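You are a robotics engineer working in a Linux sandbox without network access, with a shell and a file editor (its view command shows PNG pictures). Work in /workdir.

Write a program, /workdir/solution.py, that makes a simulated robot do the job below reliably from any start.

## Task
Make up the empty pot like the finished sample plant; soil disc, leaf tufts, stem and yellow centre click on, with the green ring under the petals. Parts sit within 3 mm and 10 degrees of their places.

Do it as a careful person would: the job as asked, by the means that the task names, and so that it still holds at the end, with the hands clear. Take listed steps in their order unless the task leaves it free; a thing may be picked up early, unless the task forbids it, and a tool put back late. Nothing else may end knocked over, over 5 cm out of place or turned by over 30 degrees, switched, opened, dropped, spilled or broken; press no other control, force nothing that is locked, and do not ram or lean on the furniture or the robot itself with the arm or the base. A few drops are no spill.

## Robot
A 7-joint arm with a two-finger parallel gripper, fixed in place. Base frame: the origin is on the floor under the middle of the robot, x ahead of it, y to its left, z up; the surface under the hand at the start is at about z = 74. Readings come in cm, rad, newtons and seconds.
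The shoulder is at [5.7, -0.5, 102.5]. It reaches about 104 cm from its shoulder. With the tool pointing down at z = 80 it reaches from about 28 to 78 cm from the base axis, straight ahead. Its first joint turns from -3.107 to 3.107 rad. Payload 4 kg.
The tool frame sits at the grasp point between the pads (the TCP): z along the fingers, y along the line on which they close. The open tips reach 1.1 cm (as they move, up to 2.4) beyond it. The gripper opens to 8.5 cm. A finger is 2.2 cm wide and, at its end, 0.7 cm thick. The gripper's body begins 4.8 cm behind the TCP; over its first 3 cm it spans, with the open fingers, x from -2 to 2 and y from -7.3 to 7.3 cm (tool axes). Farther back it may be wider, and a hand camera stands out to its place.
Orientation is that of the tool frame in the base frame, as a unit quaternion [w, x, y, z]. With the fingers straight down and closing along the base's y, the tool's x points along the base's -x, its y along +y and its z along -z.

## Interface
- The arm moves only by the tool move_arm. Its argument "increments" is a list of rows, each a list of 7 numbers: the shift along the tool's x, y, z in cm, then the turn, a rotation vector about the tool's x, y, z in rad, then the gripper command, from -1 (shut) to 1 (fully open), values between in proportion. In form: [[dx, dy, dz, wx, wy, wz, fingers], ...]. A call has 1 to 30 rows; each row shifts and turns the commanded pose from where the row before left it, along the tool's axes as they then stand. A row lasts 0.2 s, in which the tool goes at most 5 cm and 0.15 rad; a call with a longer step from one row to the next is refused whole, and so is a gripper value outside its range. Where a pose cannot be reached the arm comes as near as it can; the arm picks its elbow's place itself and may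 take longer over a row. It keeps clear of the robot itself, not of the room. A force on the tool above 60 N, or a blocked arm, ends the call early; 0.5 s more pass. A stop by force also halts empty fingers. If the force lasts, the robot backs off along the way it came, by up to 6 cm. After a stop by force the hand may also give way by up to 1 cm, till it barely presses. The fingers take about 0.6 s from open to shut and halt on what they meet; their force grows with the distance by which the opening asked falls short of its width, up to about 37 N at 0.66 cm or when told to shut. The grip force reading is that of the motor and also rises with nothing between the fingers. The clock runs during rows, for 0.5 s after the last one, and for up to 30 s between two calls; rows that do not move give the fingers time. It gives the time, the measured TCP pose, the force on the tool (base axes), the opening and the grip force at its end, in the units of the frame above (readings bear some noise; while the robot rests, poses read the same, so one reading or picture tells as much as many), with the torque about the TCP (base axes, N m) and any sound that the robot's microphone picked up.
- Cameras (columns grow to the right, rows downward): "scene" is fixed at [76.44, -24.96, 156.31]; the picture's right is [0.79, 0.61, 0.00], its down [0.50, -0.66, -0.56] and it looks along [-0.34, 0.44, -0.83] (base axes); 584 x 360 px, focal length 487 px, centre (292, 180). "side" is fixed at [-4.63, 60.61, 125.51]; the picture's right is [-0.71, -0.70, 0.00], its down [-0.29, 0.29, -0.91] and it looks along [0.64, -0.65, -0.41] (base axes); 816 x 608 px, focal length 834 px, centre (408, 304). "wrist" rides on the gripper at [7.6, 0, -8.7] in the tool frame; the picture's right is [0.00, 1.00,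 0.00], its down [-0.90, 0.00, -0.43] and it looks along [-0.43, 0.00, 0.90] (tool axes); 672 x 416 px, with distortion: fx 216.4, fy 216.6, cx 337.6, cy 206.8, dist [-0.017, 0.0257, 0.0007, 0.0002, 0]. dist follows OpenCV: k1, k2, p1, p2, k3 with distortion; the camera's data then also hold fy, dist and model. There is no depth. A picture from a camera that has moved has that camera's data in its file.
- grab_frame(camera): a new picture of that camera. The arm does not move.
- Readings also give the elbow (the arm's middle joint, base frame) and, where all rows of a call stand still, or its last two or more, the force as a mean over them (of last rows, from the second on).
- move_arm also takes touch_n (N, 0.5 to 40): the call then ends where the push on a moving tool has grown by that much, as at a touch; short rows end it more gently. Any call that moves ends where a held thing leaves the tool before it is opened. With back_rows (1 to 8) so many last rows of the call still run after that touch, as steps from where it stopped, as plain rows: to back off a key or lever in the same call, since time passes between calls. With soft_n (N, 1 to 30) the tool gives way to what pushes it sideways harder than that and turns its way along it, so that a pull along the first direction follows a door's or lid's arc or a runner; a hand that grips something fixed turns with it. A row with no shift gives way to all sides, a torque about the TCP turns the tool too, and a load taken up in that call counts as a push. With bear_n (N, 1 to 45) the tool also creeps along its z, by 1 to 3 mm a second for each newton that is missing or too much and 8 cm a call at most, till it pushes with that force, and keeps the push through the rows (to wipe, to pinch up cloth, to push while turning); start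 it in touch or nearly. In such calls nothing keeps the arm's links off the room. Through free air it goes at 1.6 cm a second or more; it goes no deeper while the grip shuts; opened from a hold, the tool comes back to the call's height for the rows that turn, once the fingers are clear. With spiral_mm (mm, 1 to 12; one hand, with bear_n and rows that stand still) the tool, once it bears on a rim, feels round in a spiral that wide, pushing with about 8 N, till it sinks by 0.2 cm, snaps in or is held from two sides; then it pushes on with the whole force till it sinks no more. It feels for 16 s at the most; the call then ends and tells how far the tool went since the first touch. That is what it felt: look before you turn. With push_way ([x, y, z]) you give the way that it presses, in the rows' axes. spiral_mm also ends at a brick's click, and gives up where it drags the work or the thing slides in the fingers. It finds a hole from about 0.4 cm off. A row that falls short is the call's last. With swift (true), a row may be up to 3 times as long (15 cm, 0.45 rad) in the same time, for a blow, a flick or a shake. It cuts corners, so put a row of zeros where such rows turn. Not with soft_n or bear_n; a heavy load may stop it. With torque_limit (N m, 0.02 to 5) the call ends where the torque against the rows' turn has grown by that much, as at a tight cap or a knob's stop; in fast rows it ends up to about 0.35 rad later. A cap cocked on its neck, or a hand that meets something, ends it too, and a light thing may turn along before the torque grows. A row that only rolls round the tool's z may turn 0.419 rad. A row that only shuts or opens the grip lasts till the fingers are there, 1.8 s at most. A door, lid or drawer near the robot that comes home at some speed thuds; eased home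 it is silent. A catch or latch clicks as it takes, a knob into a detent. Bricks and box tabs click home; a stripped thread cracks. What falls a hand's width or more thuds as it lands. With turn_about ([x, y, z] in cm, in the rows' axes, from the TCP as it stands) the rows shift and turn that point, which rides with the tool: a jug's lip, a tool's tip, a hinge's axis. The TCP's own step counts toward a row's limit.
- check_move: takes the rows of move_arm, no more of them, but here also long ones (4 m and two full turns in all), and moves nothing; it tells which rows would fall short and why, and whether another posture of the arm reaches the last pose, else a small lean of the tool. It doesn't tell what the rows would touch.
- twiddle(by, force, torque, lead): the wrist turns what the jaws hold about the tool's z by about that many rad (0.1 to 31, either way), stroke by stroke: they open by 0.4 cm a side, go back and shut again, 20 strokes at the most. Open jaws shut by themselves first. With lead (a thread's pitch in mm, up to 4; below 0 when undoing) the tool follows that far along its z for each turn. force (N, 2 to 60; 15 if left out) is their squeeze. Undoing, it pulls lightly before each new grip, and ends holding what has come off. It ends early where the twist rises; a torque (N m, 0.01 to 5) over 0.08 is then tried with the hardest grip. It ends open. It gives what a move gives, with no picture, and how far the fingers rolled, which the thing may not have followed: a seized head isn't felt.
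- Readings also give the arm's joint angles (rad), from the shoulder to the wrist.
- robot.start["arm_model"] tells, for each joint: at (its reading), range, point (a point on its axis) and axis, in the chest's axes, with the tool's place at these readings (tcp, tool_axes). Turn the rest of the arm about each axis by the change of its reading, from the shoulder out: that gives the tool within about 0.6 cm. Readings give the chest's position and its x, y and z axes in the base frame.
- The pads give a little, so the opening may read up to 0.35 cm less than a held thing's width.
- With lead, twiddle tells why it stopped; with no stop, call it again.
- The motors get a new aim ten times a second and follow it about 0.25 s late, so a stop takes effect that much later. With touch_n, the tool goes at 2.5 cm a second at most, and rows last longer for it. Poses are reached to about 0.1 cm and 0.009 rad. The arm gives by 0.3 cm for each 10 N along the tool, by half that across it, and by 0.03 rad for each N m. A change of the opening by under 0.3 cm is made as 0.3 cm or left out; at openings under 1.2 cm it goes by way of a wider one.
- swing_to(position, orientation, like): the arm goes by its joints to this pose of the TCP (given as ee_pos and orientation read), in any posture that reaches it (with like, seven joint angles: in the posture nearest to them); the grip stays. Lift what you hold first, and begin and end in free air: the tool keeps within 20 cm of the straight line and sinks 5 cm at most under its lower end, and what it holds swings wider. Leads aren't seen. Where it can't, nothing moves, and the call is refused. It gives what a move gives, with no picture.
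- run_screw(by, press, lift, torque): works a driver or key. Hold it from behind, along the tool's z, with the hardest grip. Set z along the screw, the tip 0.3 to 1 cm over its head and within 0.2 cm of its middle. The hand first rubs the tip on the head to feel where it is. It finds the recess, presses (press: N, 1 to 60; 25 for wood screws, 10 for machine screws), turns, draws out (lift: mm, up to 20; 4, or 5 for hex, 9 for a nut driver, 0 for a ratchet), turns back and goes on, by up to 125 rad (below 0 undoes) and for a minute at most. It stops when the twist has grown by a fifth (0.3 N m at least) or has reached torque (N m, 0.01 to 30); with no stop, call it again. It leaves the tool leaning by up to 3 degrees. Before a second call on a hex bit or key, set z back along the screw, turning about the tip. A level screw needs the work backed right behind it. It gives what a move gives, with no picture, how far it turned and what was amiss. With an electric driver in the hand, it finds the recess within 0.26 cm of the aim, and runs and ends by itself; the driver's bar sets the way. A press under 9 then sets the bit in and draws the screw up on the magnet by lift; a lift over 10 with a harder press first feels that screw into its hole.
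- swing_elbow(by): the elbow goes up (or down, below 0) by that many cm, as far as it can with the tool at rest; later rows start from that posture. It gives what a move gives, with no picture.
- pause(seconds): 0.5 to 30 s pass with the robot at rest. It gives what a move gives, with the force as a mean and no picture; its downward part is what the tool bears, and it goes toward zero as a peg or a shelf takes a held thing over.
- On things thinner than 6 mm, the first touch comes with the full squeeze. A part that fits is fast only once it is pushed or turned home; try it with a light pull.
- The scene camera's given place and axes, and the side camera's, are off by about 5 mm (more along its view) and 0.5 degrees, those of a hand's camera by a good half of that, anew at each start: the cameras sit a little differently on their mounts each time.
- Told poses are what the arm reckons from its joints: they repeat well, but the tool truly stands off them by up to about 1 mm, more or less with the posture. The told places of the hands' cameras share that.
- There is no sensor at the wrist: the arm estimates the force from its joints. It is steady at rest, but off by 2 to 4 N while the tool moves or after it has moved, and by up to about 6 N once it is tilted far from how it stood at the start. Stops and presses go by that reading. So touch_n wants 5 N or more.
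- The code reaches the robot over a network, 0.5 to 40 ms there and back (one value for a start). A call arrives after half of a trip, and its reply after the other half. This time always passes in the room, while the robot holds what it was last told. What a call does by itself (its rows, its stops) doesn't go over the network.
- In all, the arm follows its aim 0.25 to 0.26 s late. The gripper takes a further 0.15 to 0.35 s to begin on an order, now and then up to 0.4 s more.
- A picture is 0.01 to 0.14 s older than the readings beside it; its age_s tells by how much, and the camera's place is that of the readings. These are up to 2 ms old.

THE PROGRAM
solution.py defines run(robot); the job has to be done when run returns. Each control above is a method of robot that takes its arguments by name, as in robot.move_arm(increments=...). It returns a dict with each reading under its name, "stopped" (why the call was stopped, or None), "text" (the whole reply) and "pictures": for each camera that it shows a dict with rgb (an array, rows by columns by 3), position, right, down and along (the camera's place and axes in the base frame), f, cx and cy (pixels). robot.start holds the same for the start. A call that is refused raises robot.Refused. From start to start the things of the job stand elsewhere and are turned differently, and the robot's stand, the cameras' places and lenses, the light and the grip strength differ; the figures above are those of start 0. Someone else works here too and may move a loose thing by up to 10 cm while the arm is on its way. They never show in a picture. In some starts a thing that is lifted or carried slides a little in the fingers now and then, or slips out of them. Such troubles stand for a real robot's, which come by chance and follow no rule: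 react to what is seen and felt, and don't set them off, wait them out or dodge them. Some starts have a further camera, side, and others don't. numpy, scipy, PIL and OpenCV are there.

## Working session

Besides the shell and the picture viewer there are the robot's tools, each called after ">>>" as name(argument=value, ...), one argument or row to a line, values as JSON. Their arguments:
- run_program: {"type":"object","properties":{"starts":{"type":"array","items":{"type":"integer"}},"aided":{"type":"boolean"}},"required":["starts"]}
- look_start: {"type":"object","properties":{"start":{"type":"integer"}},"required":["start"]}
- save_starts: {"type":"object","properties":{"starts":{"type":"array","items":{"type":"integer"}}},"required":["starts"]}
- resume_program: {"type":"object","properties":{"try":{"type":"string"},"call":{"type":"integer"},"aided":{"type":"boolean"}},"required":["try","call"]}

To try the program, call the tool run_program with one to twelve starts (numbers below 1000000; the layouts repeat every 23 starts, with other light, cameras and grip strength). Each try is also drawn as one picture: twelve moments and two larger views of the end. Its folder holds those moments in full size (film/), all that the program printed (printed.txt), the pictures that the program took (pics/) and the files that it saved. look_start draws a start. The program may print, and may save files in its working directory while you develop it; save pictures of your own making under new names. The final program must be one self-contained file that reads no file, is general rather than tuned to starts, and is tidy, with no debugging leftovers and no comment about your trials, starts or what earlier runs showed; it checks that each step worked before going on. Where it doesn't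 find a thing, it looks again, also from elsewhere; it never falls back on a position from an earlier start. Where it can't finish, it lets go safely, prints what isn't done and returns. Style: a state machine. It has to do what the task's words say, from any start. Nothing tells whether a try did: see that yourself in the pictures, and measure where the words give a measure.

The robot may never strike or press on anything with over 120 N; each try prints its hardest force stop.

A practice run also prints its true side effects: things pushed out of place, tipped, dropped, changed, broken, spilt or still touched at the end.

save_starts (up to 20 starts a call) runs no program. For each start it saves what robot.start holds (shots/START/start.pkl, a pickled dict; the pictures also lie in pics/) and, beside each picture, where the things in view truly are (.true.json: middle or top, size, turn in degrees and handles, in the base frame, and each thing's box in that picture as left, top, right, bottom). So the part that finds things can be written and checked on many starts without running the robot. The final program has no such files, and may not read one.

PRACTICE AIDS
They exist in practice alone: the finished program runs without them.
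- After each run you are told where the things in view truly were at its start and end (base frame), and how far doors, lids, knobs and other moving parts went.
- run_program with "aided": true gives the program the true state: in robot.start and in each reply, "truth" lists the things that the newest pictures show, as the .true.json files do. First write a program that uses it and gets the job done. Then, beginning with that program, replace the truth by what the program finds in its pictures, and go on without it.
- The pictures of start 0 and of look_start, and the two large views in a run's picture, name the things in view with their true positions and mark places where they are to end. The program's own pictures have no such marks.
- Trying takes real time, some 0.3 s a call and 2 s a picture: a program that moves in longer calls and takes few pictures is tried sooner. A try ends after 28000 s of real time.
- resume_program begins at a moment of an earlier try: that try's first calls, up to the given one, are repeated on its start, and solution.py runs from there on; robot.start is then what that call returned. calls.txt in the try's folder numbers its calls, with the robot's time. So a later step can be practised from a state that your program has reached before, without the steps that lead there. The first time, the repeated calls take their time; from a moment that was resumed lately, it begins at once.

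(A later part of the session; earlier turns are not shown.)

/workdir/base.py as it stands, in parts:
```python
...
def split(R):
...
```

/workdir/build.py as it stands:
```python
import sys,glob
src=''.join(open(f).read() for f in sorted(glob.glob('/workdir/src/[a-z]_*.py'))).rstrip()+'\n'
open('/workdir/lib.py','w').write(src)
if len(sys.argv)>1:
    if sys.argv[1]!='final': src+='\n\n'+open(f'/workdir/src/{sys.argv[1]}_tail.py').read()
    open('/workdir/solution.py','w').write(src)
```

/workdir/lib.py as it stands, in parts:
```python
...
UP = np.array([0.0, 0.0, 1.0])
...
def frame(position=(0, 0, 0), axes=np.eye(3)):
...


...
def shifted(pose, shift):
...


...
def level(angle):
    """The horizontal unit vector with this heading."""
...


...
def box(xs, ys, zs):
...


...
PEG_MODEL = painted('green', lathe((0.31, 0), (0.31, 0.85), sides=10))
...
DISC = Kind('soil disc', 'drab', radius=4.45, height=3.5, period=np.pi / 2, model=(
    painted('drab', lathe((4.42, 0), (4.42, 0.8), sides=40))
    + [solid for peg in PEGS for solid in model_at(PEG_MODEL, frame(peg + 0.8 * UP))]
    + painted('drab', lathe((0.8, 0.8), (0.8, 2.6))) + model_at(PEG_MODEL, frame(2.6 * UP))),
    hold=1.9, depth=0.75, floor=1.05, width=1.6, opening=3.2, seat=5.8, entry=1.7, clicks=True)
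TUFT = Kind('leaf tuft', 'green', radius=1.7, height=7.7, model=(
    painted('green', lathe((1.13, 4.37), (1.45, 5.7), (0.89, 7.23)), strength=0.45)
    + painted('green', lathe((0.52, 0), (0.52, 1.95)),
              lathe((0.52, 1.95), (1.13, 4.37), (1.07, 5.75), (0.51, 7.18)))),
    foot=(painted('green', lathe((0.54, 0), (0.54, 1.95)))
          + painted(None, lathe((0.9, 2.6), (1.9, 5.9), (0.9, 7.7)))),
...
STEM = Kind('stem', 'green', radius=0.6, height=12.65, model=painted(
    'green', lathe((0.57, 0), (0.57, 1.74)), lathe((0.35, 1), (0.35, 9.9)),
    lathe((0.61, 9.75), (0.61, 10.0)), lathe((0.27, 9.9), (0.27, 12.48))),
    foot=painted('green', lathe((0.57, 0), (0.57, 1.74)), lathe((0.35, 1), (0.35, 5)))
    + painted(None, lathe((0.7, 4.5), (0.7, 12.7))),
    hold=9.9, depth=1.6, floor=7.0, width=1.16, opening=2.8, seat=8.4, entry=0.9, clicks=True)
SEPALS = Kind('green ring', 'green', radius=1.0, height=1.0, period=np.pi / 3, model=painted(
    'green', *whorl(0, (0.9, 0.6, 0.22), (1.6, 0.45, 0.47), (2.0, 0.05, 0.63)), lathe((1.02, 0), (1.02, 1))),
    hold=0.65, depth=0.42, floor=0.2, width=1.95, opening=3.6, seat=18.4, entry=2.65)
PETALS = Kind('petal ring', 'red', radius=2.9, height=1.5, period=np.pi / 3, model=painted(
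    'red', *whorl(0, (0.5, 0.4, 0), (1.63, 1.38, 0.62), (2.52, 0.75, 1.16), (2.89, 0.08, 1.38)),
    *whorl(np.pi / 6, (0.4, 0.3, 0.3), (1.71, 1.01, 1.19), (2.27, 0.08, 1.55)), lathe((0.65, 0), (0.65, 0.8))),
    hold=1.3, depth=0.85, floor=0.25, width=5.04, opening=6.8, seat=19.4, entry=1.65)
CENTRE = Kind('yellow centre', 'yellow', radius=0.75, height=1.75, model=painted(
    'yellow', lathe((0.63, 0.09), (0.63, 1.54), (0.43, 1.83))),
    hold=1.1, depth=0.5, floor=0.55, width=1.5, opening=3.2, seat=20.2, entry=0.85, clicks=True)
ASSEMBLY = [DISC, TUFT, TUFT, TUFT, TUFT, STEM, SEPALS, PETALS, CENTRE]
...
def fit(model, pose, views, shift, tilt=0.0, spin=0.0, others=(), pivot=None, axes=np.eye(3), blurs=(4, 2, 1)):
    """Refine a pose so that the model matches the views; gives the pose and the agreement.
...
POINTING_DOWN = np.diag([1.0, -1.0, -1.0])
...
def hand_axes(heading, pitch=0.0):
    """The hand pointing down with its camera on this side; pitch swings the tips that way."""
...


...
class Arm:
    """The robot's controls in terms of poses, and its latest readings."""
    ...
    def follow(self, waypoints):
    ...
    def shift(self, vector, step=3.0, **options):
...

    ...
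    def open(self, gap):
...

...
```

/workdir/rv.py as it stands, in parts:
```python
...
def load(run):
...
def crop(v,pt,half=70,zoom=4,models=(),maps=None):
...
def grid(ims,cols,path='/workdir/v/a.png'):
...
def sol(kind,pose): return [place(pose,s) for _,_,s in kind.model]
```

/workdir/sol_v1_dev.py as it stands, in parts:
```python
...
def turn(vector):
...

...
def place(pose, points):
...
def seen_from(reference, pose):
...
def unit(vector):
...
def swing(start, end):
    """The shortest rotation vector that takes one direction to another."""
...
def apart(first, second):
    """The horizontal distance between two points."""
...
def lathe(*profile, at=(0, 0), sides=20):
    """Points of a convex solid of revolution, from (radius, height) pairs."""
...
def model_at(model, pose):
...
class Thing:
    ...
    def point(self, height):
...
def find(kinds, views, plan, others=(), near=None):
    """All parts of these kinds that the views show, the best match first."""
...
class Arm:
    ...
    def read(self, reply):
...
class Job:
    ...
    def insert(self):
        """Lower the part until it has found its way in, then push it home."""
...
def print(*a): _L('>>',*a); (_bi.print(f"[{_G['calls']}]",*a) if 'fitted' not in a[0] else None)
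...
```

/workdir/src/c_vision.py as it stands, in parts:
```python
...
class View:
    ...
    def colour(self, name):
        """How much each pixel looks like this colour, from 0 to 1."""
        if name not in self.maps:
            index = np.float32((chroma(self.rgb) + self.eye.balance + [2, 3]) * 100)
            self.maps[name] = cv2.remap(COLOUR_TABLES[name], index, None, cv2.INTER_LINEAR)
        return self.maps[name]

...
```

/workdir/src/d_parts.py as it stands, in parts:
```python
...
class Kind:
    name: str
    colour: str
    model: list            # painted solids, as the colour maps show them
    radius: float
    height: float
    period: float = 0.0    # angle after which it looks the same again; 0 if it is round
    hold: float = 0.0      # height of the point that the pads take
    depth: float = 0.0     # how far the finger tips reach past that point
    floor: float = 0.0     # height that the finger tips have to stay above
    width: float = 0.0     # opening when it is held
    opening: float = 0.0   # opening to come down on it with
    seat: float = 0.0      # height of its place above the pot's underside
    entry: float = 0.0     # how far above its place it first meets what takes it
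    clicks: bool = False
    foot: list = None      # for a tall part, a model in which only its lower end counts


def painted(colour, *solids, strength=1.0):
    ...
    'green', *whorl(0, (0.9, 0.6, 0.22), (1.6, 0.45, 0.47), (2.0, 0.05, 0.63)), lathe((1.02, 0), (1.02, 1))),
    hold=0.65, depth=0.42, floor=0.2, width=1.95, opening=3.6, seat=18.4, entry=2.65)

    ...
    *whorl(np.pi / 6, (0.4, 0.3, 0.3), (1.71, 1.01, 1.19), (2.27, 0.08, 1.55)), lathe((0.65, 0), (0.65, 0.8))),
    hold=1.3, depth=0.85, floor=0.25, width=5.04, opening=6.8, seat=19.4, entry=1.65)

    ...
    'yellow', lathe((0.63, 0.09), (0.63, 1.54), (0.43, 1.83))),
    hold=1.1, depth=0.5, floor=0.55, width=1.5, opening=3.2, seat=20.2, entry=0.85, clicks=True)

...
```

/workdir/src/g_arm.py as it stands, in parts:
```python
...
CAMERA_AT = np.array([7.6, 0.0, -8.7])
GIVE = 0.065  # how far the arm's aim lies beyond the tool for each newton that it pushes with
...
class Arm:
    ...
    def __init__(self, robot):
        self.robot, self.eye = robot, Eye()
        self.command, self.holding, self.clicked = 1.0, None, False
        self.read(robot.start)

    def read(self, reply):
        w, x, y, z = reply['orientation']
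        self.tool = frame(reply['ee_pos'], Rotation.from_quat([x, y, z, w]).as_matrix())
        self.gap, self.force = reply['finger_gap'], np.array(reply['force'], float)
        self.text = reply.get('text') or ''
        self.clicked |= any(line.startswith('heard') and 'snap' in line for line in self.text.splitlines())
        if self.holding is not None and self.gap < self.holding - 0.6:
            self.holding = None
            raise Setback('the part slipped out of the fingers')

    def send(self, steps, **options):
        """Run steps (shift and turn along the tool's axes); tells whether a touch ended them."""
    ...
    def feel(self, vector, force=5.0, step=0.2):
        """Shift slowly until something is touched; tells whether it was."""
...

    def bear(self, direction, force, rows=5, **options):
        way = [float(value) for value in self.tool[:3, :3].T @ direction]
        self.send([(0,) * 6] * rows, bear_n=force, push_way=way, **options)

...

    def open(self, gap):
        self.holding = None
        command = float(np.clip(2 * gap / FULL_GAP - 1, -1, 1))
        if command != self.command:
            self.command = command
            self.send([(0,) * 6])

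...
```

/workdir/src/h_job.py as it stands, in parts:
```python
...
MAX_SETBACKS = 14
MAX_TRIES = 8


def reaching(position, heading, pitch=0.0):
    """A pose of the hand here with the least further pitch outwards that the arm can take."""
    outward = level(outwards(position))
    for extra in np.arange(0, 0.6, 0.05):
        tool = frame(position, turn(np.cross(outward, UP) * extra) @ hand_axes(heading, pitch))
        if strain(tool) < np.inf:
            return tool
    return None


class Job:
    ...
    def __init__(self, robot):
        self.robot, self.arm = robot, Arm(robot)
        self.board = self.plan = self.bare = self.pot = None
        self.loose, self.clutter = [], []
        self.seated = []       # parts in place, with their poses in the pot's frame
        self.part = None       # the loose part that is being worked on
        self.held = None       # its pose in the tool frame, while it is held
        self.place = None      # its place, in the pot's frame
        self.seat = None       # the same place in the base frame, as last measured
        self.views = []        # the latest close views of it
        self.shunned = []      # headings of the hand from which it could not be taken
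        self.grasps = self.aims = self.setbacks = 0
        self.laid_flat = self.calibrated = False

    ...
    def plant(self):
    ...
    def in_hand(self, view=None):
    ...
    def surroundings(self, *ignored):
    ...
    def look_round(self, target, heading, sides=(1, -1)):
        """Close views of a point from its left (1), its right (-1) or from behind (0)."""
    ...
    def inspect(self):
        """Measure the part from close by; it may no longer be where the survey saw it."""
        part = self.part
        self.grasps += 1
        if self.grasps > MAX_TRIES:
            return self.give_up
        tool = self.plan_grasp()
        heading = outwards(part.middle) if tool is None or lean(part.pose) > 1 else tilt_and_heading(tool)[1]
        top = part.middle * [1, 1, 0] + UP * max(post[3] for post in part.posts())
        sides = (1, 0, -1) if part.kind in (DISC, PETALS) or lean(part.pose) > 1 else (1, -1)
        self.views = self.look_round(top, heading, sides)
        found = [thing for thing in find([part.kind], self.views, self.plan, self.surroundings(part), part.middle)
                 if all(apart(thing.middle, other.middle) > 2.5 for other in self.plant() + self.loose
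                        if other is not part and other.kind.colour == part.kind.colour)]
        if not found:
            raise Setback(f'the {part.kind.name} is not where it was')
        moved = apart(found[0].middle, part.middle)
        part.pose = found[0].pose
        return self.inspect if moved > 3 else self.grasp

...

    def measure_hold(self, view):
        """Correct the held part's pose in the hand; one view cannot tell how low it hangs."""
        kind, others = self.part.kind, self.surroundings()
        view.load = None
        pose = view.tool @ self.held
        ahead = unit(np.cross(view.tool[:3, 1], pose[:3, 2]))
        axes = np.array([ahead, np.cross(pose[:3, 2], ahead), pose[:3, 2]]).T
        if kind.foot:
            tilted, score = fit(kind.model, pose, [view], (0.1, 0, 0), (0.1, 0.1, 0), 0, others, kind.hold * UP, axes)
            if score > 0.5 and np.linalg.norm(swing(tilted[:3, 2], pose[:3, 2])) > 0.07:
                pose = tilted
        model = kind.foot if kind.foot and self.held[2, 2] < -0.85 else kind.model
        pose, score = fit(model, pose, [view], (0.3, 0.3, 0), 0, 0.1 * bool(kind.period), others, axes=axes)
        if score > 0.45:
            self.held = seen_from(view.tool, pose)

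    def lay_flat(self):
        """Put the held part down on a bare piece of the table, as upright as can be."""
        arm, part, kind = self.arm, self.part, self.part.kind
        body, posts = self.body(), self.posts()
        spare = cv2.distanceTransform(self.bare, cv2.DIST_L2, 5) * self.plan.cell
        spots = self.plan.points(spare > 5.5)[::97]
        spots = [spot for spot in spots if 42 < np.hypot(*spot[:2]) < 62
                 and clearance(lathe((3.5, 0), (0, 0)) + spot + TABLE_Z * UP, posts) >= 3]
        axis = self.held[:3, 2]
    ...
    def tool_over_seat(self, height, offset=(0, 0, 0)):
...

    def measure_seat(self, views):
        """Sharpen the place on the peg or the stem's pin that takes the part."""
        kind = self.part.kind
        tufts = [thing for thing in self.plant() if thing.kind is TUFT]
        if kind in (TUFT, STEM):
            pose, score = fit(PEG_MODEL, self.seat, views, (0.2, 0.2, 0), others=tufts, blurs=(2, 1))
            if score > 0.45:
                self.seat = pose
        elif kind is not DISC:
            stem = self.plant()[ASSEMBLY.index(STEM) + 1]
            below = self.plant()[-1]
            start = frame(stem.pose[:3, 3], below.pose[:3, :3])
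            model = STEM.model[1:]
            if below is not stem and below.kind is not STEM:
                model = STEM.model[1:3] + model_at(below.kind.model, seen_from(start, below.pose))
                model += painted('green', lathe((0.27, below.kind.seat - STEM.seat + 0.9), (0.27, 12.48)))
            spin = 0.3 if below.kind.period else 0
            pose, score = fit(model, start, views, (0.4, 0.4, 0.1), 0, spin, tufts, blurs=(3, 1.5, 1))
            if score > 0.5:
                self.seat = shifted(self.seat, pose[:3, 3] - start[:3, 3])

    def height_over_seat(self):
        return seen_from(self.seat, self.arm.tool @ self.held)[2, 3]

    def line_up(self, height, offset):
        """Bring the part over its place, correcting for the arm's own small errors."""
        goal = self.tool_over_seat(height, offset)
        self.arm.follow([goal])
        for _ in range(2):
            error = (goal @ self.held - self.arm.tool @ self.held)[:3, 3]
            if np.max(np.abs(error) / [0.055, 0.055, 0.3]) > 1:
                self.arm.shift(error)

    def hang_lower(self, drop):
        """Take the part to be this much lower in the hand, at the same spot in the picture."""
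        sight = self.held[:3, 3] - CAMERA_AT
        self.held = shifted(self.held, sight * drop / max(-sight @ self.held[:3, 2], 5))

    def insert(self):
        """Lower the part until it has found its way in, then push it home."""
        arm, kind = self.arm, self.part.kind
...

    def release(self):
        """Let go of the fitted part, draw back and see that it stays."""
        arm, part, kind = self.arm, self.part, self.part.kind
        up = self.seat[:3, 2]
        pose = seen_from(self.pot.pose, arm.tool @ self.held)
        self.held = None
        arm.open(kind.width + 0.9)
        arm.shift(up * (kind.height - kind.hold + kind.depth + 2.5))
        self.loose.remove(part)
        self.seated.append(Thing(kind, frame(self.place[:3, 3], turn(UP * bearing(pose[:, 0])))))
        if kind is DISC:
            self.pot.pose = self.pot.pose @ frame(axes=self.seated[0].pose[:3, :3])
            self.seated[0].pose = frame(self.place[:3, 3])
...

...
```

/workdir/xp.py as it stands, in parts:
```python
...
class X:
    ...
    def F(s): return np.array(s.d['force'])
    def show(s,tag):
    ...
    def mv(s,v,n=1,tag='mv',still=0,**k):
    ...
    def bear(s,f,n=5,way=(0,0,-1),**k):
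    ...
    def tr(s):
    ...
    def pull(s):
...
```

>>> resume_program(
  try="runs/015_start12",
  call=317,
  aided=true,
)

```text
start 12: the program ran to its end; ended at 471 s after 15 calls; force stops 0; side effects: pl heart is still touched; picture: runs/016_start12/film.png
truly, at the start (base frame, cm): empty flower pot middle [64.4, -6.0, 78.6], turned -90.0 degrees; sepal ring middle [51.5, -15.9, 74.5], turned 103.0 degrees; petal ring middle [54.4, -6.6, 75.7], turned -62.0 degrees; soil disc middle [55.1, 8.0, 76.6], turned 69.0 degrees; leaf tuft middle [66.4, 12.1, 78.7], turned 116.0 degrees; leaf tuft middle [72.2, 9.8, 78.7], turned -20.0 degrees; leaf tuft middle [66.5, 23.5, 78.7], turned 117.0 degrees; leaf tuft middle [43.2, 18.0, 77.8], turned 48.0 degrees; flower stem middle [67.9, -16.5, 81.2], turned -90.0 degrees; flower centre middle [75.5, -13.1, 75.8], turned 103.0 degrees; tennis ball middle [61.4, -37.0, 78.6], turned 90.0 degrees; plant kit board middle [68.9, -6.0, 74.8], turned -90.0 degrees; blue odds dish middle [61.4, -37.0, 76.0], turned -90.0 degrees
truly, at the end (base frame, cm): empty flower pot middle [64.5, -6.0, 78.6], turned -90.0 degrees; sepal ring middle [64.1, -6.1, 94.5], turned 93.0 degrees; petal ring middle [64.1, -6.1, 95.8], turned 133.0 degrees; soil disc middle [64.4, -6.0, 83.1], turned 83.0 degrees; leaf tuft middle [66.1, -8.4, 86.1], turned 49.0 degrees; leaf tuft middle [66.6, -4.2, 86.1], turned 2.0 degrees; leaf tuft middle [62.5, -3.7, 86.0], turned -130.0 degrees; leaf tuft middle [62.0, -7.8, 86.0], turned -123.0 degrees; flower stem middle [64.2, -6.1, 90.3], turned -67.0 degrees; flower centre middle [64.1, -6.1, 96.8], turned 73.0 degrees; plant kit board middle [68.9, -6.0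, 74.8], turned -90.0 degrees; tennis ball middle [61.4, -37.0, 78.6], turned 90.0 degrees; blue odds dish middle [61.4, -37.0, 76.0], turned -90.0 degrees
start [63.62, -6.03, 99.02] [0.8, -1.2, -0.5] T [0.14, 0.28, -0.07] 1.47 
mv[0.2 0.  0. ] [63.78, -6.0, 98.97] [0.4, -1.4, 0.0] T [0.18, 0.14, 0.1] 1.47 
mv[ 0.   0.  -1.5]{'touch_n': 5} [63.78, -5.97, 98.45] [-0.2, -1.3, 0.9] T [0.35, 0.13, 0.19] 1.47 stopped in row 7: the force on the tool changed by as much a
bear10 [63.88, -5.96, 98.42] [-1.1, -1.4, 9.6] T [0.4, 0.17, 0.1] 1.47 mean force: [-0.58, -1.21, 7.35]
bear13 [63.9, -5.99, 98.41] [-1.2, -0.8, 12.7] T [0.36, -0.02, -0.01] 1.47 mean force: [-1.25, -0.86, 11.74]
bear16 [64.04, -6.01, 98.35] [-1.0, -0.7, 16.3] T [0.18, -0.03, 0.18] 1.47 mean force: [-1.13, -0.76, 14.8]
bear19 [63.97, -5.95, 98.3] [-3.5, 0.0, 18.5] T [0.21, -0.05, -0.11] 1.47 mean force: [-2.81, -0.2, 17.8]
mv[-0.1  0.   0. ] [63.94, -5.96, 98.3] [-2.4, 0.1, 18.3] T [0.25, -0.1, -0.16] 1.47 
bear22 [63.96, -5.96, 98.29] [-3.2, 0.2, 22.4] T [0.25, -0.04, -0.14] 1.47 mean force: [-2.99, 0.23, 21.35]
mv[-0.1  0.   0. ] [63.92, -5.97, 98.29] [-2.1, 0.5, 22.1] T [0.19, -0.1, -0.16] 1.47 
bear25 [63.92, -5.97, 98.29] [-2.3, 0.5, 24.7] T [0.2, -0.08, -0.17] 1.47 mean force: [-2.26, 0.54, 24.2]
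mv[-0.1  0.   0. ] [63.88, -5.94, 98.28] [-0.6, -0.2, 24.3] T [0.18, -0.23, -0.15] 1.47 
mv[0.   0.   1.58] [63.67, -5.99, 98.32] [2.0, -0.6, 4.4] T [0.25, 0.1, -0.09] 1.47 
mv[0.  0.  0.5] [63.55, -5.99, 98.49] [0.7, -1.3, 0.3] T [0.23, -0.05, 0.11] 1.47 
mv[0.  0.  0.5] [63.51, -5.97, 98.98] [0.3, -1.2, -0.7] T [0.36, 0.26, -0.05] 1.47 
[(' pot', 78.6, 0), ('ring', 94.5, 1), ('ring', 95.8, 1), ('disc', 83.1, 1), ('stem', 90.3, 1), ('ntre', 96.8, 1)]
```

```bash
cd /workdir && cat > solution.py <<'EOF'
import sys; sys.path.insert(0,'/workdir')
from xp import *
def run(robot):
    x=X(robot)
    x.mv([0.2,0,2.5],3); x.tr()
    x.mv([0,0,-4],20,touch_n=5)
    for f in (10,13,16,19,22,25):
        x.bear(f,4)
        if 'snap' in x.t: break
        if x.F[0]<-1.5: x.mv([-0.1,0,0])
    x.tr()
    x.pull()
EOF
```

```text
(no output)
```

>>> resume_program(
  try="runs/015_start12",
  call=317,
  aided=true,
)

```text
start 12: the program ran to its end; ended at 473 s after 16 calls; force stops 0; side effects: pl heart is still touched; picture: runs/017_start12/film.png
truly, at the start (base frame, cm): empty flower pot middle [64.4, -6.0, 78.6], turned -90.0 degrees; sepal ring middle [51.5, -15.9, 74.5], turned 103.0 degrees; petal ring middle [54.4, -6.6, 75.7], turned -62.0 degrees; soil disc middle [55.1, 8.0, 76.6], turned 69.0 degrees; leaf tuft middle [66.4, 12.1, 78.7], turned 116.0 degrees; leaf tuft middle [72.2, 9.8, 78.7], turned -20.0 degrees; leaf tuft middle [66.5, 23.5, 78.7], turned 117.0 degrees; leaf tuft middle [43.2, 18.0, 77.8], turned 48.0 degrees; flower stem middle [67.9, -16.5, 81.2], turned -90.0 degrees; flower centre middle [75.5, -13.1, 75.8], turned 103.0 degrees; tennis ball middle [61.4, -37.0, 78.6], turned 90.0 degrees; plant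 kit board middle [68.9, -6.0, 74.8], turned -90.0 degrees; blue odds dish middle [61.4, -37.0, 76.0], turned -90.0 degrees
truly, at the end (base frame, cm): empty flower pot middle [64.5, -6.0, 78.6], turned -90.0 degrees; sepal ring middle [64.2, -6.1, 94.4], turned 93.0 degrees; petal ring middle [64.2, -6.1, 95.7], turned 133.0 degrees; soil disc middle [64.4, -6.0, 83.0], turned 83.0 degrees; leaf tuft middle [66.1, -8.4, 86.0], turned 50.0 degrees; leaf tuft middle [66.7, -4.2, 86.0], turned 2.0 degrees; leaf tuft middle [62.5, -3.7, 85.9], turned -130.0 degrees; leaf tuft middle [62.0, -7.9, 85.9], turned -123.0 degrees; flower stem middle [64.3, -6.1, 90.2], turned -67.0 degrees; flower centre middle [64.2, -6.1, 96.7], turned 73.0 degrees; plant kit board middle [68.9, -6.0, 74.8], turned -90.0 degrees; tennis ball middle [61.4, -37.0, 78.6], turned 90.0 degrees; blue odds dish middle [61.4, -37.0, 76.0], turned -90.0 degrees
start [63.62, -6.03, 99.02] [0.8, -1.2, -0.5] T [0.14, 0.28, -0.07] 1.47 
mv[0.2 0.  2.5] [63.78, -5.99, 101.56] [-0.6, -1.0, -0.3] T [0.14, -0.04, -0.21] 1.47 
[(' pot', 78.6, 0), ('ring', 97.0, 1), ('ring', 98.3, 1), ('disc', 85.7, 1), ('stem', 92.9, 1), ('ntre', 99.4, 1)]
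mv[ 0  0 -4]{'touch_n': 5} [63.81, -5.98, 98.45] [0.4, -0.1, 0.5] T [0.42, -0.04, -0.07] 1.47 stopped in row 19: the force on the tool changed by as much 
bear10 [63.8, -5.97, 98.42] [0.3, 0.0, 8.6] T [0.45, 0.05, -0.04] 1.47 mean force: [0.47, 0.12, 7.01]
bear13 [63.91, -5.98, 98.41] [-0.4, 0.3, 12.1] T [0.29, -0.05, -0.12] 1.47 mean force: [-0.25, 0.19, 11.4]
bear16 [63.94, -6.02, 98.39] [0.0, -0.1, 14.3] T [0.33, 0.22, 0.05] 1.47 mean force: [-0.06, 0.07, 13.9]
bear19 [63.96, -5.96, 98.3] [-1.7, 0.3, 18.2] T [0.24, 0.13, 0.05] 1.47 mean force: [-1.11, 0.05, 16.76]
mv[-0.1  0.   0. ] [63.92, -5.96, 98.3] [-0.5, 0.3, 17.8] T [0.24, 0.18, 0.17] 1.47 
bear22 [63.94, -5.97, 98.29] [-1.2, 0.3, 21.7] T [0.25, 0.16, 0.16] 1.47 mean force: [-0.98, 0.34, 20.58]
bear25 [63.97, -5.97, 98.29] [-2.3, 0.4, 24.3] T [0.26, 0.18, 0.16] 1.47 mean force: [-1.97, 0.42, 23.41]
mv[-0.1  0.   0. ] [63.93, -5.95, 98.29] [-0.6, -0.6, 23.9] T [0.18, 0.17, 0.18] 1.47 
[(' pot', 78.6, 0), ('ring', 93.8, 0), ('ring', 95.1, 0), ('disc', 82.4, 0), ('stem', 89.6, 0), ('ntre', 96.1, 0)]
mv[0.   0.   1.55] [63.74, -5.98, 98.3] [2.0, -0.4, 4.4] T [0.26, 0.06, 0.01] 1.47 
mv[0.  0.  0.5] [63.62, -6.01, 98.47] [1.4, -0.6, 1.2] T [0.25, 0.05, -0.25] 1.47 
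mv[0.  0.  0.5] [63.61, -5.97, 98.9] [0.0, 0.1, -0.1] T [0.24, -0.06, -0.13] 1.47 
[(' pot', 78.6, 0), ('ring', 94.4, 1), ('ring', 95.7, 1), ('disc', 83.0, 1), ('stem', 90.2, 1), ('ntre', 96.7, 1)]
```

```bash
cd /workdir
cat > solution.py <<'EOF'
import sys; sys.path.insert(0,'/workdir')
from xp import *
import lib
from lib import *
def run(robot):
    x=X(robot)
    x.mv([0.2,0,0]); x.mv([0,0,-1.5],8,touch_n=5)
    class R: start=x.d; move_arm=staticmethod(robot.move_arm)
    a=Arm(R); a.open(3); a.shift(5*UP); a.open(0); hold=a.tool.copy()
    h=np.radians(83); ax=hand_axes(h,-0.55)
    tip=np.array([64.45,-6.0,81.6])+2.9*level(h)
    T=frame(tip-ax[:,2]*2.4+0.5*UP,ax)
    a.follow([frame(T[:3,3]+[0,14,20],ax),shifted(T,-ax[:,2]*10),shifted(T,0.7*UP)])
    x.d=robot.pause(seconds=0.5); x.show('at')
    x.mv([0,0,-2],10,touch_n=5); x.tr()
    for f in (12,16,20,24,28):
        x.bear(f,4)
        if 'snap' in x.t: break
    x.tr()
    x.mv([0,0,2.5])
    x.tr()
EOF
```

```text
(no output)
```

>>> resume_program(
  try="runs/015_start12",
  call=317,
  aided=true,
)

```text
start 12: the program ran to its end; ended at 478 s after 17 calls; force stops 0; side effects: none; picture: runs/018_start12/film.png
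truly, at the start (base frame, cm): empty flower pot middle [64.4, -6.0, 78.6], turned -90.0 degrees; sepal ring middle [51.5, -15.9, 74.5], turned 103.0 degrees; petal ring middle [54.4, -6.6, 75.7], turned -62.0 degrees; soil disc middle [55.1, 8.0, 76.6], turned 69.0 degrees; leaf tuft middle [66.4, 12.1, 78.7], turned 116.0 degrees; leaf tuft middle [72.2, 9.8, 78.7], turned -20.0 degrees; leaf tuft middle [66.5, 23.5, 78.7], turned 117.0 degrees; leaf tuft middle [43.2, 18.0, 77.8], turned 48.0 degrees; flower stem middle [67.9, -16.5, 81.2], turned -90.0 degrees; flower centre middle [75.5, -13.1, 75.8], turned 103.0 degrees; tennis ball middle [61.4, -37.0, 78.6], turned 90.0 degrees; plant kit board middle [68.9, -6.0, 74.8], turned -90.0 degrees; blue odds dish middle [61.4, -37.0, 76.0], turned -90.0 degrees
truly, at the end (base frame, cm): empty flower pot middle [64.5, -6.0, 78.6], turned -90.0 degrees; sepal ring middle [64.5, -6.0, 93.9], turned 93.0 degrees; petal ring middle [64.5, -6.0, 95.2], turned 133.0 degrees; soil disc middle [64.5, -6.0, 82.6], turned 83.0 degrees; leaf tuft middle [66.3, -8.3, 85.5], turned 49.0 degrees; leaf tuft middle [66.8, -4.2, 85.5], turned 2.0 degrees; leaf tuft middle [62.7, -3.7, 85.5], turned -130.0 degrees; leaf tuft middle [62.2, -7.8, 85.5], turned -124.0 degrees; flower stem middle [64.5, -6.0, 89.8], turned -67.0 degrees; plant kit board middle [68.9, -6.0, 74.8], turned -90.0 degrees; tennis ball middle [61.4, -37.0, 78.6], turned 90.0 degrees; blue odds dish middle [61.4, -37.0, 76.0], turned -90.0 degrees
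start [63.62, -6.03, 99.02] [0.8, -1.2, -0.5] T [0.14, 0.28, -0.07] 1.47 
mv[0.2 0.  0. ] [63.78, -6.0, 98.97] [0.4, -1.4, 0.0] T [0.18, 0.14, 0.1] 1.47 
mv[ 0.   0.  -1.5]{'touch_n': 5} [63.78, -5.97, 98.45] [-0.2, -1.3, 0.9] T [0.35, 0.13, 0.19] 1.47 stopped in row 7: the force on the tool changed by as much a
at [64.91, -1.89, 84.83] [1.4, 0.2, -0.7] T [0.05, 0.19, -0.05] 0.0 mean force: [1.46, 0.24, -0.7]
mv[ 0  0 -2]{'touch_n': 5} [64.98, -1.85, 84.19] [1.5, -1.5, 0.7] T [0.15, 0.13, -0.21] 0.0 stopped in row 7: the force on the tool changed by as much a
[(' pot', 78.6, 0), ('ring', 93.9, 0), ('ring', 95.2, 0), ('disc', 82.6, 0), ('stem', 89.8, 0), ('ntre', 96.3, 0)]
bear12 [64.97, -1.82, 84.07] [0.0, -0.7, 12.1] T [0.22, 0.38, -0.07] 0.0 mean force: [0.53, -0.7, 8.91]
bear16 [64.98, -1.82, 84.06] [-1.7, -0.5, 16.5] T [0.19, 0.39, -0.08] 0.0 mean force: [-1.35, -0.56, 15.24]
bear20 [65.0, -1.82, 84.06] [-2.5, -0.4, 19.6] T [0.21, 0.42, -0.11] 0.0 mean force: [-2.45, -0.42, 18.9]
bear24 [65.02, -1.81, 84.05] [-4.0, -0.2, 24.4] T [0.21, 0.47, -0.16] 0.0 mean force: [-3.96, -0.27, 23.32]
bear28 [65.04, -1.79, 84.05] [-5.8, -0.1, 28.9] T [0.18, 0.5, -0.15] 0.0 mean force: [-5.3, -0.12, 27.35]
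[(' pot', 78.7, 0), ('ring', 93.9, 2), ('ring', 95.2, 2), ('disc', 82.6, 2), ('stem', 89.7, 2), ('ntre', 96.2, 2)]
mv[0.  0.  2.5] [64.91, -1.96, 84.57] [2.4, 0.2, -0.8] T [0.22, 0.38, -0.23] 0.0 
[(' pot', 78.6, 0), ('ring', 93.9, 0), ('ring', 95.2, 0), ('disc', 82.6, 0), ('stem', 89.8, 0), ('ntre', 96.3, 0)]
```

```bash
cd /workdir; grep -n "pic " runs/011_start12/log.txt | awk '{print $2,$4}' | tail -26 | tr '\n' ' '; python3 -c "
from rv import *
V=load('011')
c={v.s['call']:v for v in V}
ims=[]
H={186:(SEPALS,frame([-0.02,0,2.53],POINTING_DOWN)),220:(PETALS,frame([0.49,0,2.51],turn(swing([0,0,-1],[-0.39,0,-0.92]))@POINTING_DOWN)),266:(CENTRE,frame([-0.29,0,3.08],turn(swing([0,0,-1],[0.3,0,-0.95]))@POINTING_DOWN))}
for k,(kind,h) in H.items():
    v=c[k]; half=66 if kind is PETALS else 44; z=6 if kind is PETALS else 9
    ims.append(crop(v,place(v.tool@h,[0,0,.5]),half,z//2+(1 if z==9 else 0))[:400,:400])
for k,(kind,h) in H.items():
    v=c[k]; half=66 if kind is PETALS else 44; z=6 if kind is PETALS else 9
    p,s=fit(kind.model,v.tool@h,[v],(0,0,0),0,0.3) if kind.period else (v.tool@h,0)
    ims.append(crop(v,place(v.tool@h,[0,0,.5]),half,z//2+(1 if z==9 else 0),[(sol(kind,p),(255,0,0))],[kind.colour])[:400,:400])
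grid(ims,3)
"
```

```text
#159 39 #169 40 #171 41 #173 42 #176 43 #184 44 #186 45 #200 46 #202 47 #204 48 #206 49 #209 50 #218 51 #220 52 #233 53 #235 54 #237 55 #240 56 #248 57 #250 58 #252 59 #254 60 #256 61 #264 62 #266 63 #303 64 
```

View /workdir/v/a.png

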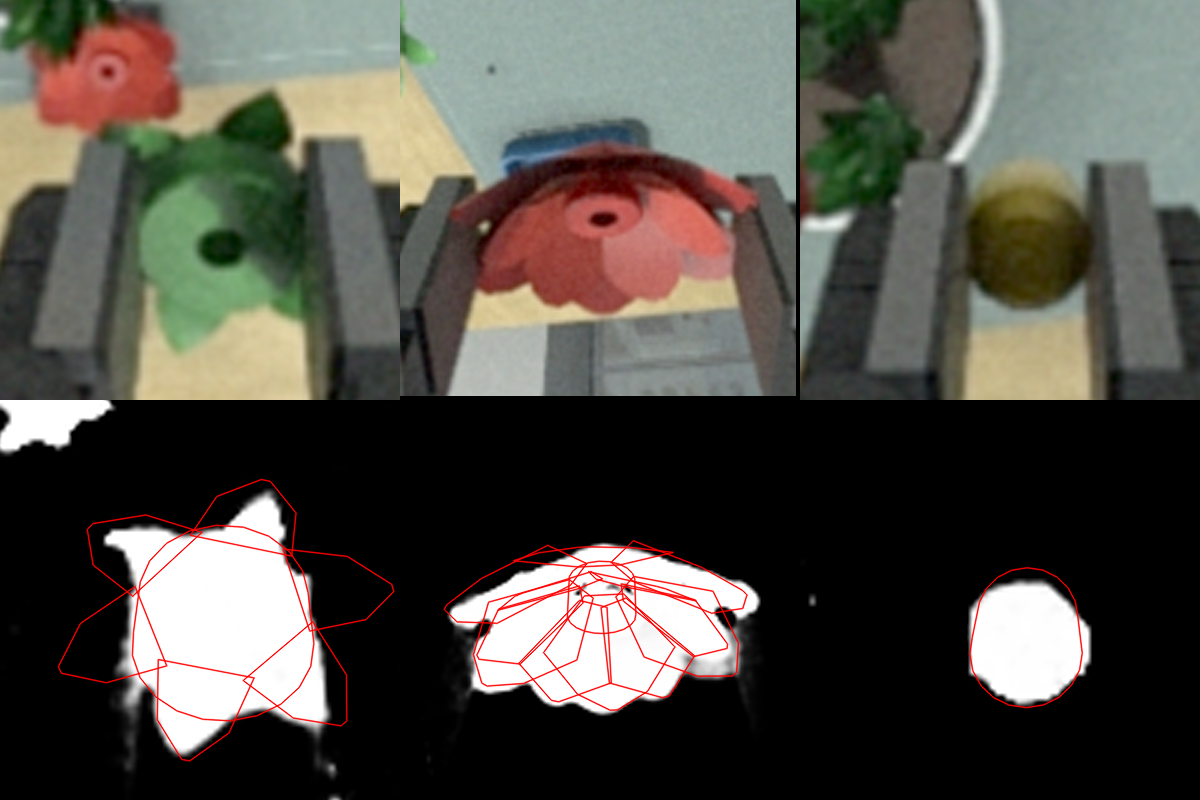

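```bash
cd /workdir && python3 - <<'EOF'
p='src/c_vision.py'; s=open(p).read()
s=s.replace('''        if name not in self.maps:
            index''','''        if name == 'hole':
            grey = cv2.GaussianBlur(np.float32(self.rgb.max(axis=2)), (0, 0), 0.7) + 4
            round_about = cv2.morphologyEx(grey, cv2.MORPH_CLOSE, cv2.getStructuringElement(cv2.MORPH_ELLIPSE, (15, 15)))
            return np.clip((0.88 - grey / round_about) / 0.25, 0, 1)
        if name not in self.maps:
            index''')
open(p,'w').write(s)
p='src/d_parts.py'; s=open(p).read()
s=s.replace("    foot: list = None      # for a tall part, a model in which only its lower end counts\n","    mark: list = None      # the foot or the hole, which shows best where it is in the hand\n")
s=s.replace("    foot=","    mark=")
s=s.replace("    hold=0.65, depth=0.42,","    mark=painted('hole', lathe((0.29, 1.0))),\n    hold=0.65, depth=0.42,")
s=s.replace("    hold=1.3, depth=0.85,","    mark=painted('hole', lathe((0.29, 0.8))),\n    hold=1.3, depth=0.85,")
s=s.replace("seat=20.2, entry=0.85","seat=20.33, entry=0.75")
open(p,'w').write(s)
EOF
python3 build.py; python3 -c "
from rv import *
V=load('011')
c={v.s['call']:v for v in V}
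ims=[]
hs=frame([-0.02,0,2.53],POINTING_DOWN); hp=frame([0.49,0,2.51],turn(swing([0,0,-1],[-0.39,0,-0.92]))@POINTING_DOWN)
for k,kind,h in ((184,SEPALS,hs),(186,SEPALS,hs),(218,PETALS,hp),(220,PETALS,hp)):
    v=c[k]; pose=v.tool@h
    p,s=fit(kind.mark,pose,[v],(0.3,0.3,0),blurs=(2,1)); print(k,seen_from(v.tool,p)[:3,3],s)
    ims.append(crop(v,place(pose,[0,0,.5]),30,5,[([place(p,kind.mark[0][2])],(255,0,0))]))
    ims.append(crop(v,place(pose,[0,0,.5]),30,5,[([place(p,kind.mark[0][2])],(255,0,0))],['hole']))
grid(ims,4)
"
```

```text
184 [-0.04 -0.    2.53] 0.7217774497091588
186 [-0.   -0.01  2.53] 0.7348299104528877
218 [0.34 0.05 2.57] 0.7500866080844121
220 [0.37 0.03 2.56] 0.7521418976665942
```

View /workdir/v/a.png

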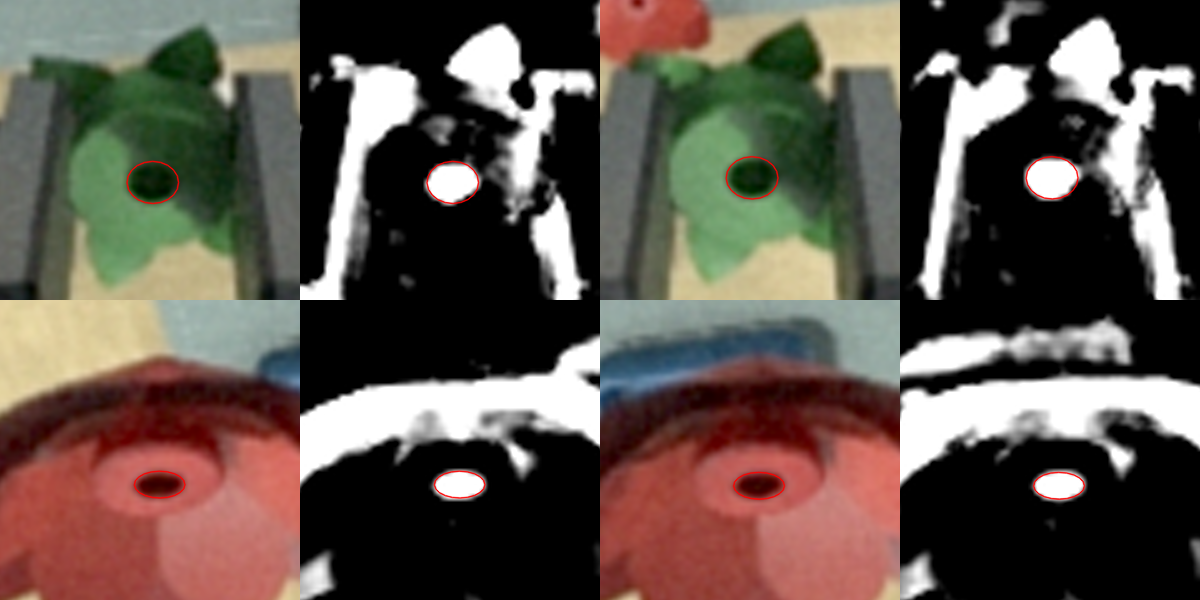

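```bash
cd /workdir && python3 - <<'EOF'
p='src/h_job.py'; s=open(p).read()
old=s[s.index("    def measure_hold(self"):s.index("    def lay_flat(self)")]
new='''    def measure_hold(self, view):
        """Correct the held part's pose in the hand; one view cannot tell how low it hangs."""
        kind, others = self.part.kind, self.surroundings()
        view.load = None
        pose = view.tool @ self.held
        ahead = unit(np.cross(view.tool[:3, 1], pose[:3, 2]))
        axes = np.array([ahead, np.cross(pose[:3, 2], ahead), pose[:3, 2]]).T
        if kind.height > 5 and self.held[2, 2] < -0.85:
            pose, score = fit(kind.mark, pose, [view], (0, 0, 0), (0.1, 0.1, 0), 0, others, kind.hold * UP, axes)
        else:
            pose, score = fit(kind.model, pose, [view], (0.3, 0.3, 0), 0, 0.1 * bool(kind.period), others, axes=axes)
            if kind in (SEPALS, PETALS):
                holed, sharpness = fit(kind.mark, pose, [view], (0.2, 0.2, 0), axes=axes, blurs=(2, 1))
                pose = holed if sharpness > 0.5 else pose
        if score > 0.45:
            self.held = seen_from(view.tool, pose)

'''
s=s.replace(old,new)
old=s[s.index("    def measure_seat(self"):s.index("    def release(self)")]
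new='''    def measure_seat(self, views):
        """Sharpen the place on the peg or the stem's pin that takes the part."""
        kind = self.part.kind
        tufts = [thing for thing in self.plant() if thing.kind is TUFT]
        if kind in (TUFT, STEM):
            pose, score = fit(PEG_MODEL, self.seat, views, (0.2, 0.2, 0), others=tufts, blurs=(2, 1))
            if score > 0.45:
                self.seat = pose
        elif kind is not DISC:
            stem, below = self.plant()[ASSEMBLY.index(STEM) + 1], self.plant()[-1]
            start = frame(stem.pose[:3, 3], below.pose[:3, :3])
            model = STEM.model[1:]
            if below.kind is not STEM:
                model = STEM.model[1:3] + model_at(below.kind.model, seen_from(start, below.pose))
                model += painted('green', lathe((0.27, below.kind.seat - STEM.seat + 0.9), (0.27, 12.48)))
            pose, score = fit(model, start, views, (0.4, 0.4, 0), 0, 0.3 * bool(below.kind.period), tufts,
                              blurs=(3, 1.5, 1))
            if score > 0.5:
                self.seat = shifted(self.seat, pose[:3, 3] - start[:3, 3])
            if apart(self.felt, self.seat[:3, 3]) < 0.4 and self.aims == 1:
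                self.seat[:2, 3] += 0.6 * (self.felt - self.seat[:3, 3])[:2]

    def offset_from_seat(self, tool=None):
        return ((self.arm.tool if tool is None else tool) @ self.held - self.seat)[:3, 3]

    def short_of_entry(self):
        """How far the held part is above the height at which it first meets what takes it."""
        return self.offset_from_seat()[2] - self.part.kind.entry

    def lower(self, offset):
        """Bring the part exactly over this spot of its place and lower it until it touches."""
        arm, kind = self.arm, self.part.kind
        if self.short_of_entry() < 0.4:
            arm.shift((0.8 - self.short_of_entry()) * UP)
        goal = self.tool_over_seat(kind.entry + 0.7, offset)
        arm.follow([goal])
        for _ in range(2):
            error = self.offset_from_seat(goal) - self.offset_from_seat()
            if np.max(np.abs(error) / [0.055, 0.055, 0.3]) > 1:
                arm.shift(error)
        arm.tare()
        arm.feel(-(kind.entry + 1.4) * UP)

    def hang_lower(self, drop):
        """Take the part to be this much lower in the hand, at the same spot in the picture."""
        sight = self.held[:3, 3] - CAMERA_AT
        self.held = shifted(self.held, sight * drop / max(-sight @ self.held[:3, 2], 5))

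    def find_peg(self):
        """Get the part into the pot or onto its peg; if it lands on the edge, it feels round."""
        self.lower(0 * UP)
        if self.short_of_entry() > 0.35:
            self.hang_lower(self.short_of_entry() - 0.05)
            self.lower(0 * UP)
        if self.short_of_entry() > -0.35:
            self.arm.bear(8, spiral_mm=5)
        return self.short_of_entry() < -0.15

    def find_pin(self):
        """Get the part onto the stem's pin by light taps, since rubbing would rock the plant."""
        misses = []
        for _ in range(MAX_TAPS):
            self.lower(likeliest_offset([self.offset_from_seat(tool) for tool in misses]))
            if self.short_of_entry() < -0.3:
                return True
            if not misses and self.part.kind is not CENTRE or self.short_of_entry() > 0.35:
                self.hang_lower(np.clip(self.short_of_entry() - 0.05, -0.15, 1))
            misses.append(self.arm.tool)
        return False

    def insert(self):
        """Lower the part until it has found its way in, and see that it goes home."""
        arm, kind = self.arm, self.part.kind
        arm.follow([self.tool_over_seat(kind.entry + max(self.short_of_entry(), 1))])
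        if self.find_pin() if kind.seat > STEM.seat else self.find_peg():
            if kind.clicks:
                if any(arm.press_home() for _ in range(2)):
                    return self.release
            else:
                if self.offset_from_seat()[2] > 0.35:
                    arm.bear(7)
                    arm.ease()
                if self.short_of_entry() < -0.7:
                    return self.release
        arm.ease()
        arm.shift((1 - self.short_of_entry()) * UP)
        print(f'the {kind.name} did not go in')
        return self.aim

'''
s=s.replace(old,new)
s=s.replace('''        pose = seen_from(self.pot.pose, arm.tool @ self.held)
''','''        pose = seen_from(self.pot.pose, arm.tool @ self.held)
        self.felt = self.in_hand()[0].point(kind.hold if kind is STEM else kind.height / 3)
''')
s=s.replace('''        self.views = []        # the latest close views of it
''','''        self.felt = None       # where the last part really was when it had gone home
''')
s=s.replace("self.views = self.look_round(top, heading, sides)","views = self.look_round(top, heading, sides)").replace("find([part.kind], self.views,","find([part.kind], views,")
s=s.replace("MAX_TRIES = 8\n",'''MAX_TRIES = 8
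MAX_TAPS = 12


def likeliest_offset(misses):
    """The likeliest sideways error of the aim that these misses have not ruled out."""
    span = np.linspace(-0.5, 0.5, 41)
    offsets = box(span, span, [0])
    belief = np.exp(-np.sum(offsets ** 2, axis=1) / (2 * 0.14 ** 2))
    for miss in misses:
        belief *= 1 - 0.97 * np.exp(-(np.linalg.norm((offsets - miss)[:, :2], axis=1) / 0.11) ** 4)
    return offsets[np.argmax(cv2.GaussianBlur(belief.reshape(41, 41), (0, 0), 2))]
''')
open(p,'w').write(s)

p='src/g_arm.py'; s=open(p).read()
old=s[s.index("    def bear(self"):s.index("    def open(self")]
new='''    def tare(self):
        """Take the present reading as that of a tool that touches nothing."""
        self.idle = self.force

    @property
    def load(self):
        return self.force - self.idle

    def bear(self, force, **options):
        way = [float(value) for value in self.tool[:3, :3].T @ -UP]
        self.send([(0,) * 6] * 4, bear_n=force, push_way=way, **options)

    def ease(self):
        """Take back a downward push."""
        if self.load[2] > 4:
            self.shift(GIVE * self.load[2] * UP)

    def press_home(self):
        """Push harder and harder until something snaps; tells whether a light pull then holds.

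        The arm drifts sideways under load, which would lever the disc out of the pot, so
        that drift is steered out after each step.
        """
        self.snapped, steered = False, np.zeros(3)
        for force in range(8, 34, 2):
            for _ in range(3):
                side = self.load * [1, 1, 0]
                if np.linalg.norm(side) > 1.3:
                    step = unit(side) * min(0.08 * np.linalg.norm(side), 0.2)
                    self.shift(step)
                    steered += step
            if not self.snapped:
                self.bear(force)
            if self.snapped:
                break
        self.shift(GIVE * (self.load[2] - 3) * UP - steered)
        height = self.tool[2, 3]
        self.shift(GIVE * (self.load[2] + 5) * UP)
        fast = self.tool[2, 3] < height + 0.2 or self.load[2] < -4
        self.shift(-GIVE * 5 * UP)
        return fast

'''
s=s.replace(old,new)
s=s.replace("self.command, self.holding, self.clicked = 1.0, None, False","self.command, self.holding, self.snapped = 1.0, None, False\n        self.idle = np.zeros(3)")
s=s.replace('''        self.text = reply.get('text') or ''
        self.clicked |= any(line.startswith('heard') and 'snap' in line for line in self.text.splitlines())
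''','''        lines = (reply.get('text') or '').splitlines()
        self.snapped |= any(line.startswith('heard') and 'snap' in line for line in lines)
''')
open(p,'w').write(s)
EOF
python3 build.py dev
cat > brief.py <<'EOF'
"""one line per part: what happened in aim/insert"""
import sys,re,glob
for d in sorted(sum((glob.glob(f'/workdir/runs/{a}*') for a in sys.argv[1:]),[])):
    print('#####',d.split('/')[-1]); st=''; cur=[]
    def out():
        global cur
        if cur: print(' '.join(cur)); cur=[]
    for l in open(d+'/log.txt'):
        if l.startswith('=='):
            st=l.split()[1]
            if st=='inspect' or st in('survey','recover','lay_flat','give_up'): 
                out(); cur=[re.sub(r' t=\S+ call=',' #',l[3:].strip())]
            if st=='aim': cur.append('| AIM')
            side=0
        elif l.startswith('>>'):
            if 'fitted' not in l: cur.append('!!'+l[3:].strip()+'!!')
        elif st=='inspect' and ' err ' in l:
            m=re.search(r'lean (\d+).* err (\[.*\]) tilt (\d+)',l); cur.append(f"e{re.sub(' +',' ',m[2])} lean {m[1]}/{m[3]}")
        elif st=='insert' and 'rel' in l:
            r=[float(x) for x in re.search(r'rel \[(.*?)\]',l)[1].split()]; F=[float(x) for x in re.search(r'F\[(.*?)\]',l)[1].split(',')]
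            side=max(side,(F[0]**2+F[1]**2)**.5)
            if 'touch_n' in l: cur.append('(%.2f %.2f|%.2f)'%tuple(r))
            if 'spiral' in l: cur.append('spiral(%.2f %.2f|%.2f)'%tuple(r))
            if 'heard' in l: cur.append(l.split('heard: ')[1].strip().upper()+f'@{F[2]:.0f} side{side:.1f}')
        elif 'heard' in l: cur.append(st+':'+l.split('heard: ')[1].strip().upper())
        elif 'Traceback' in l: cur.append('TRACEBACK')
    out()
EOF
```

```text
(no output)
```

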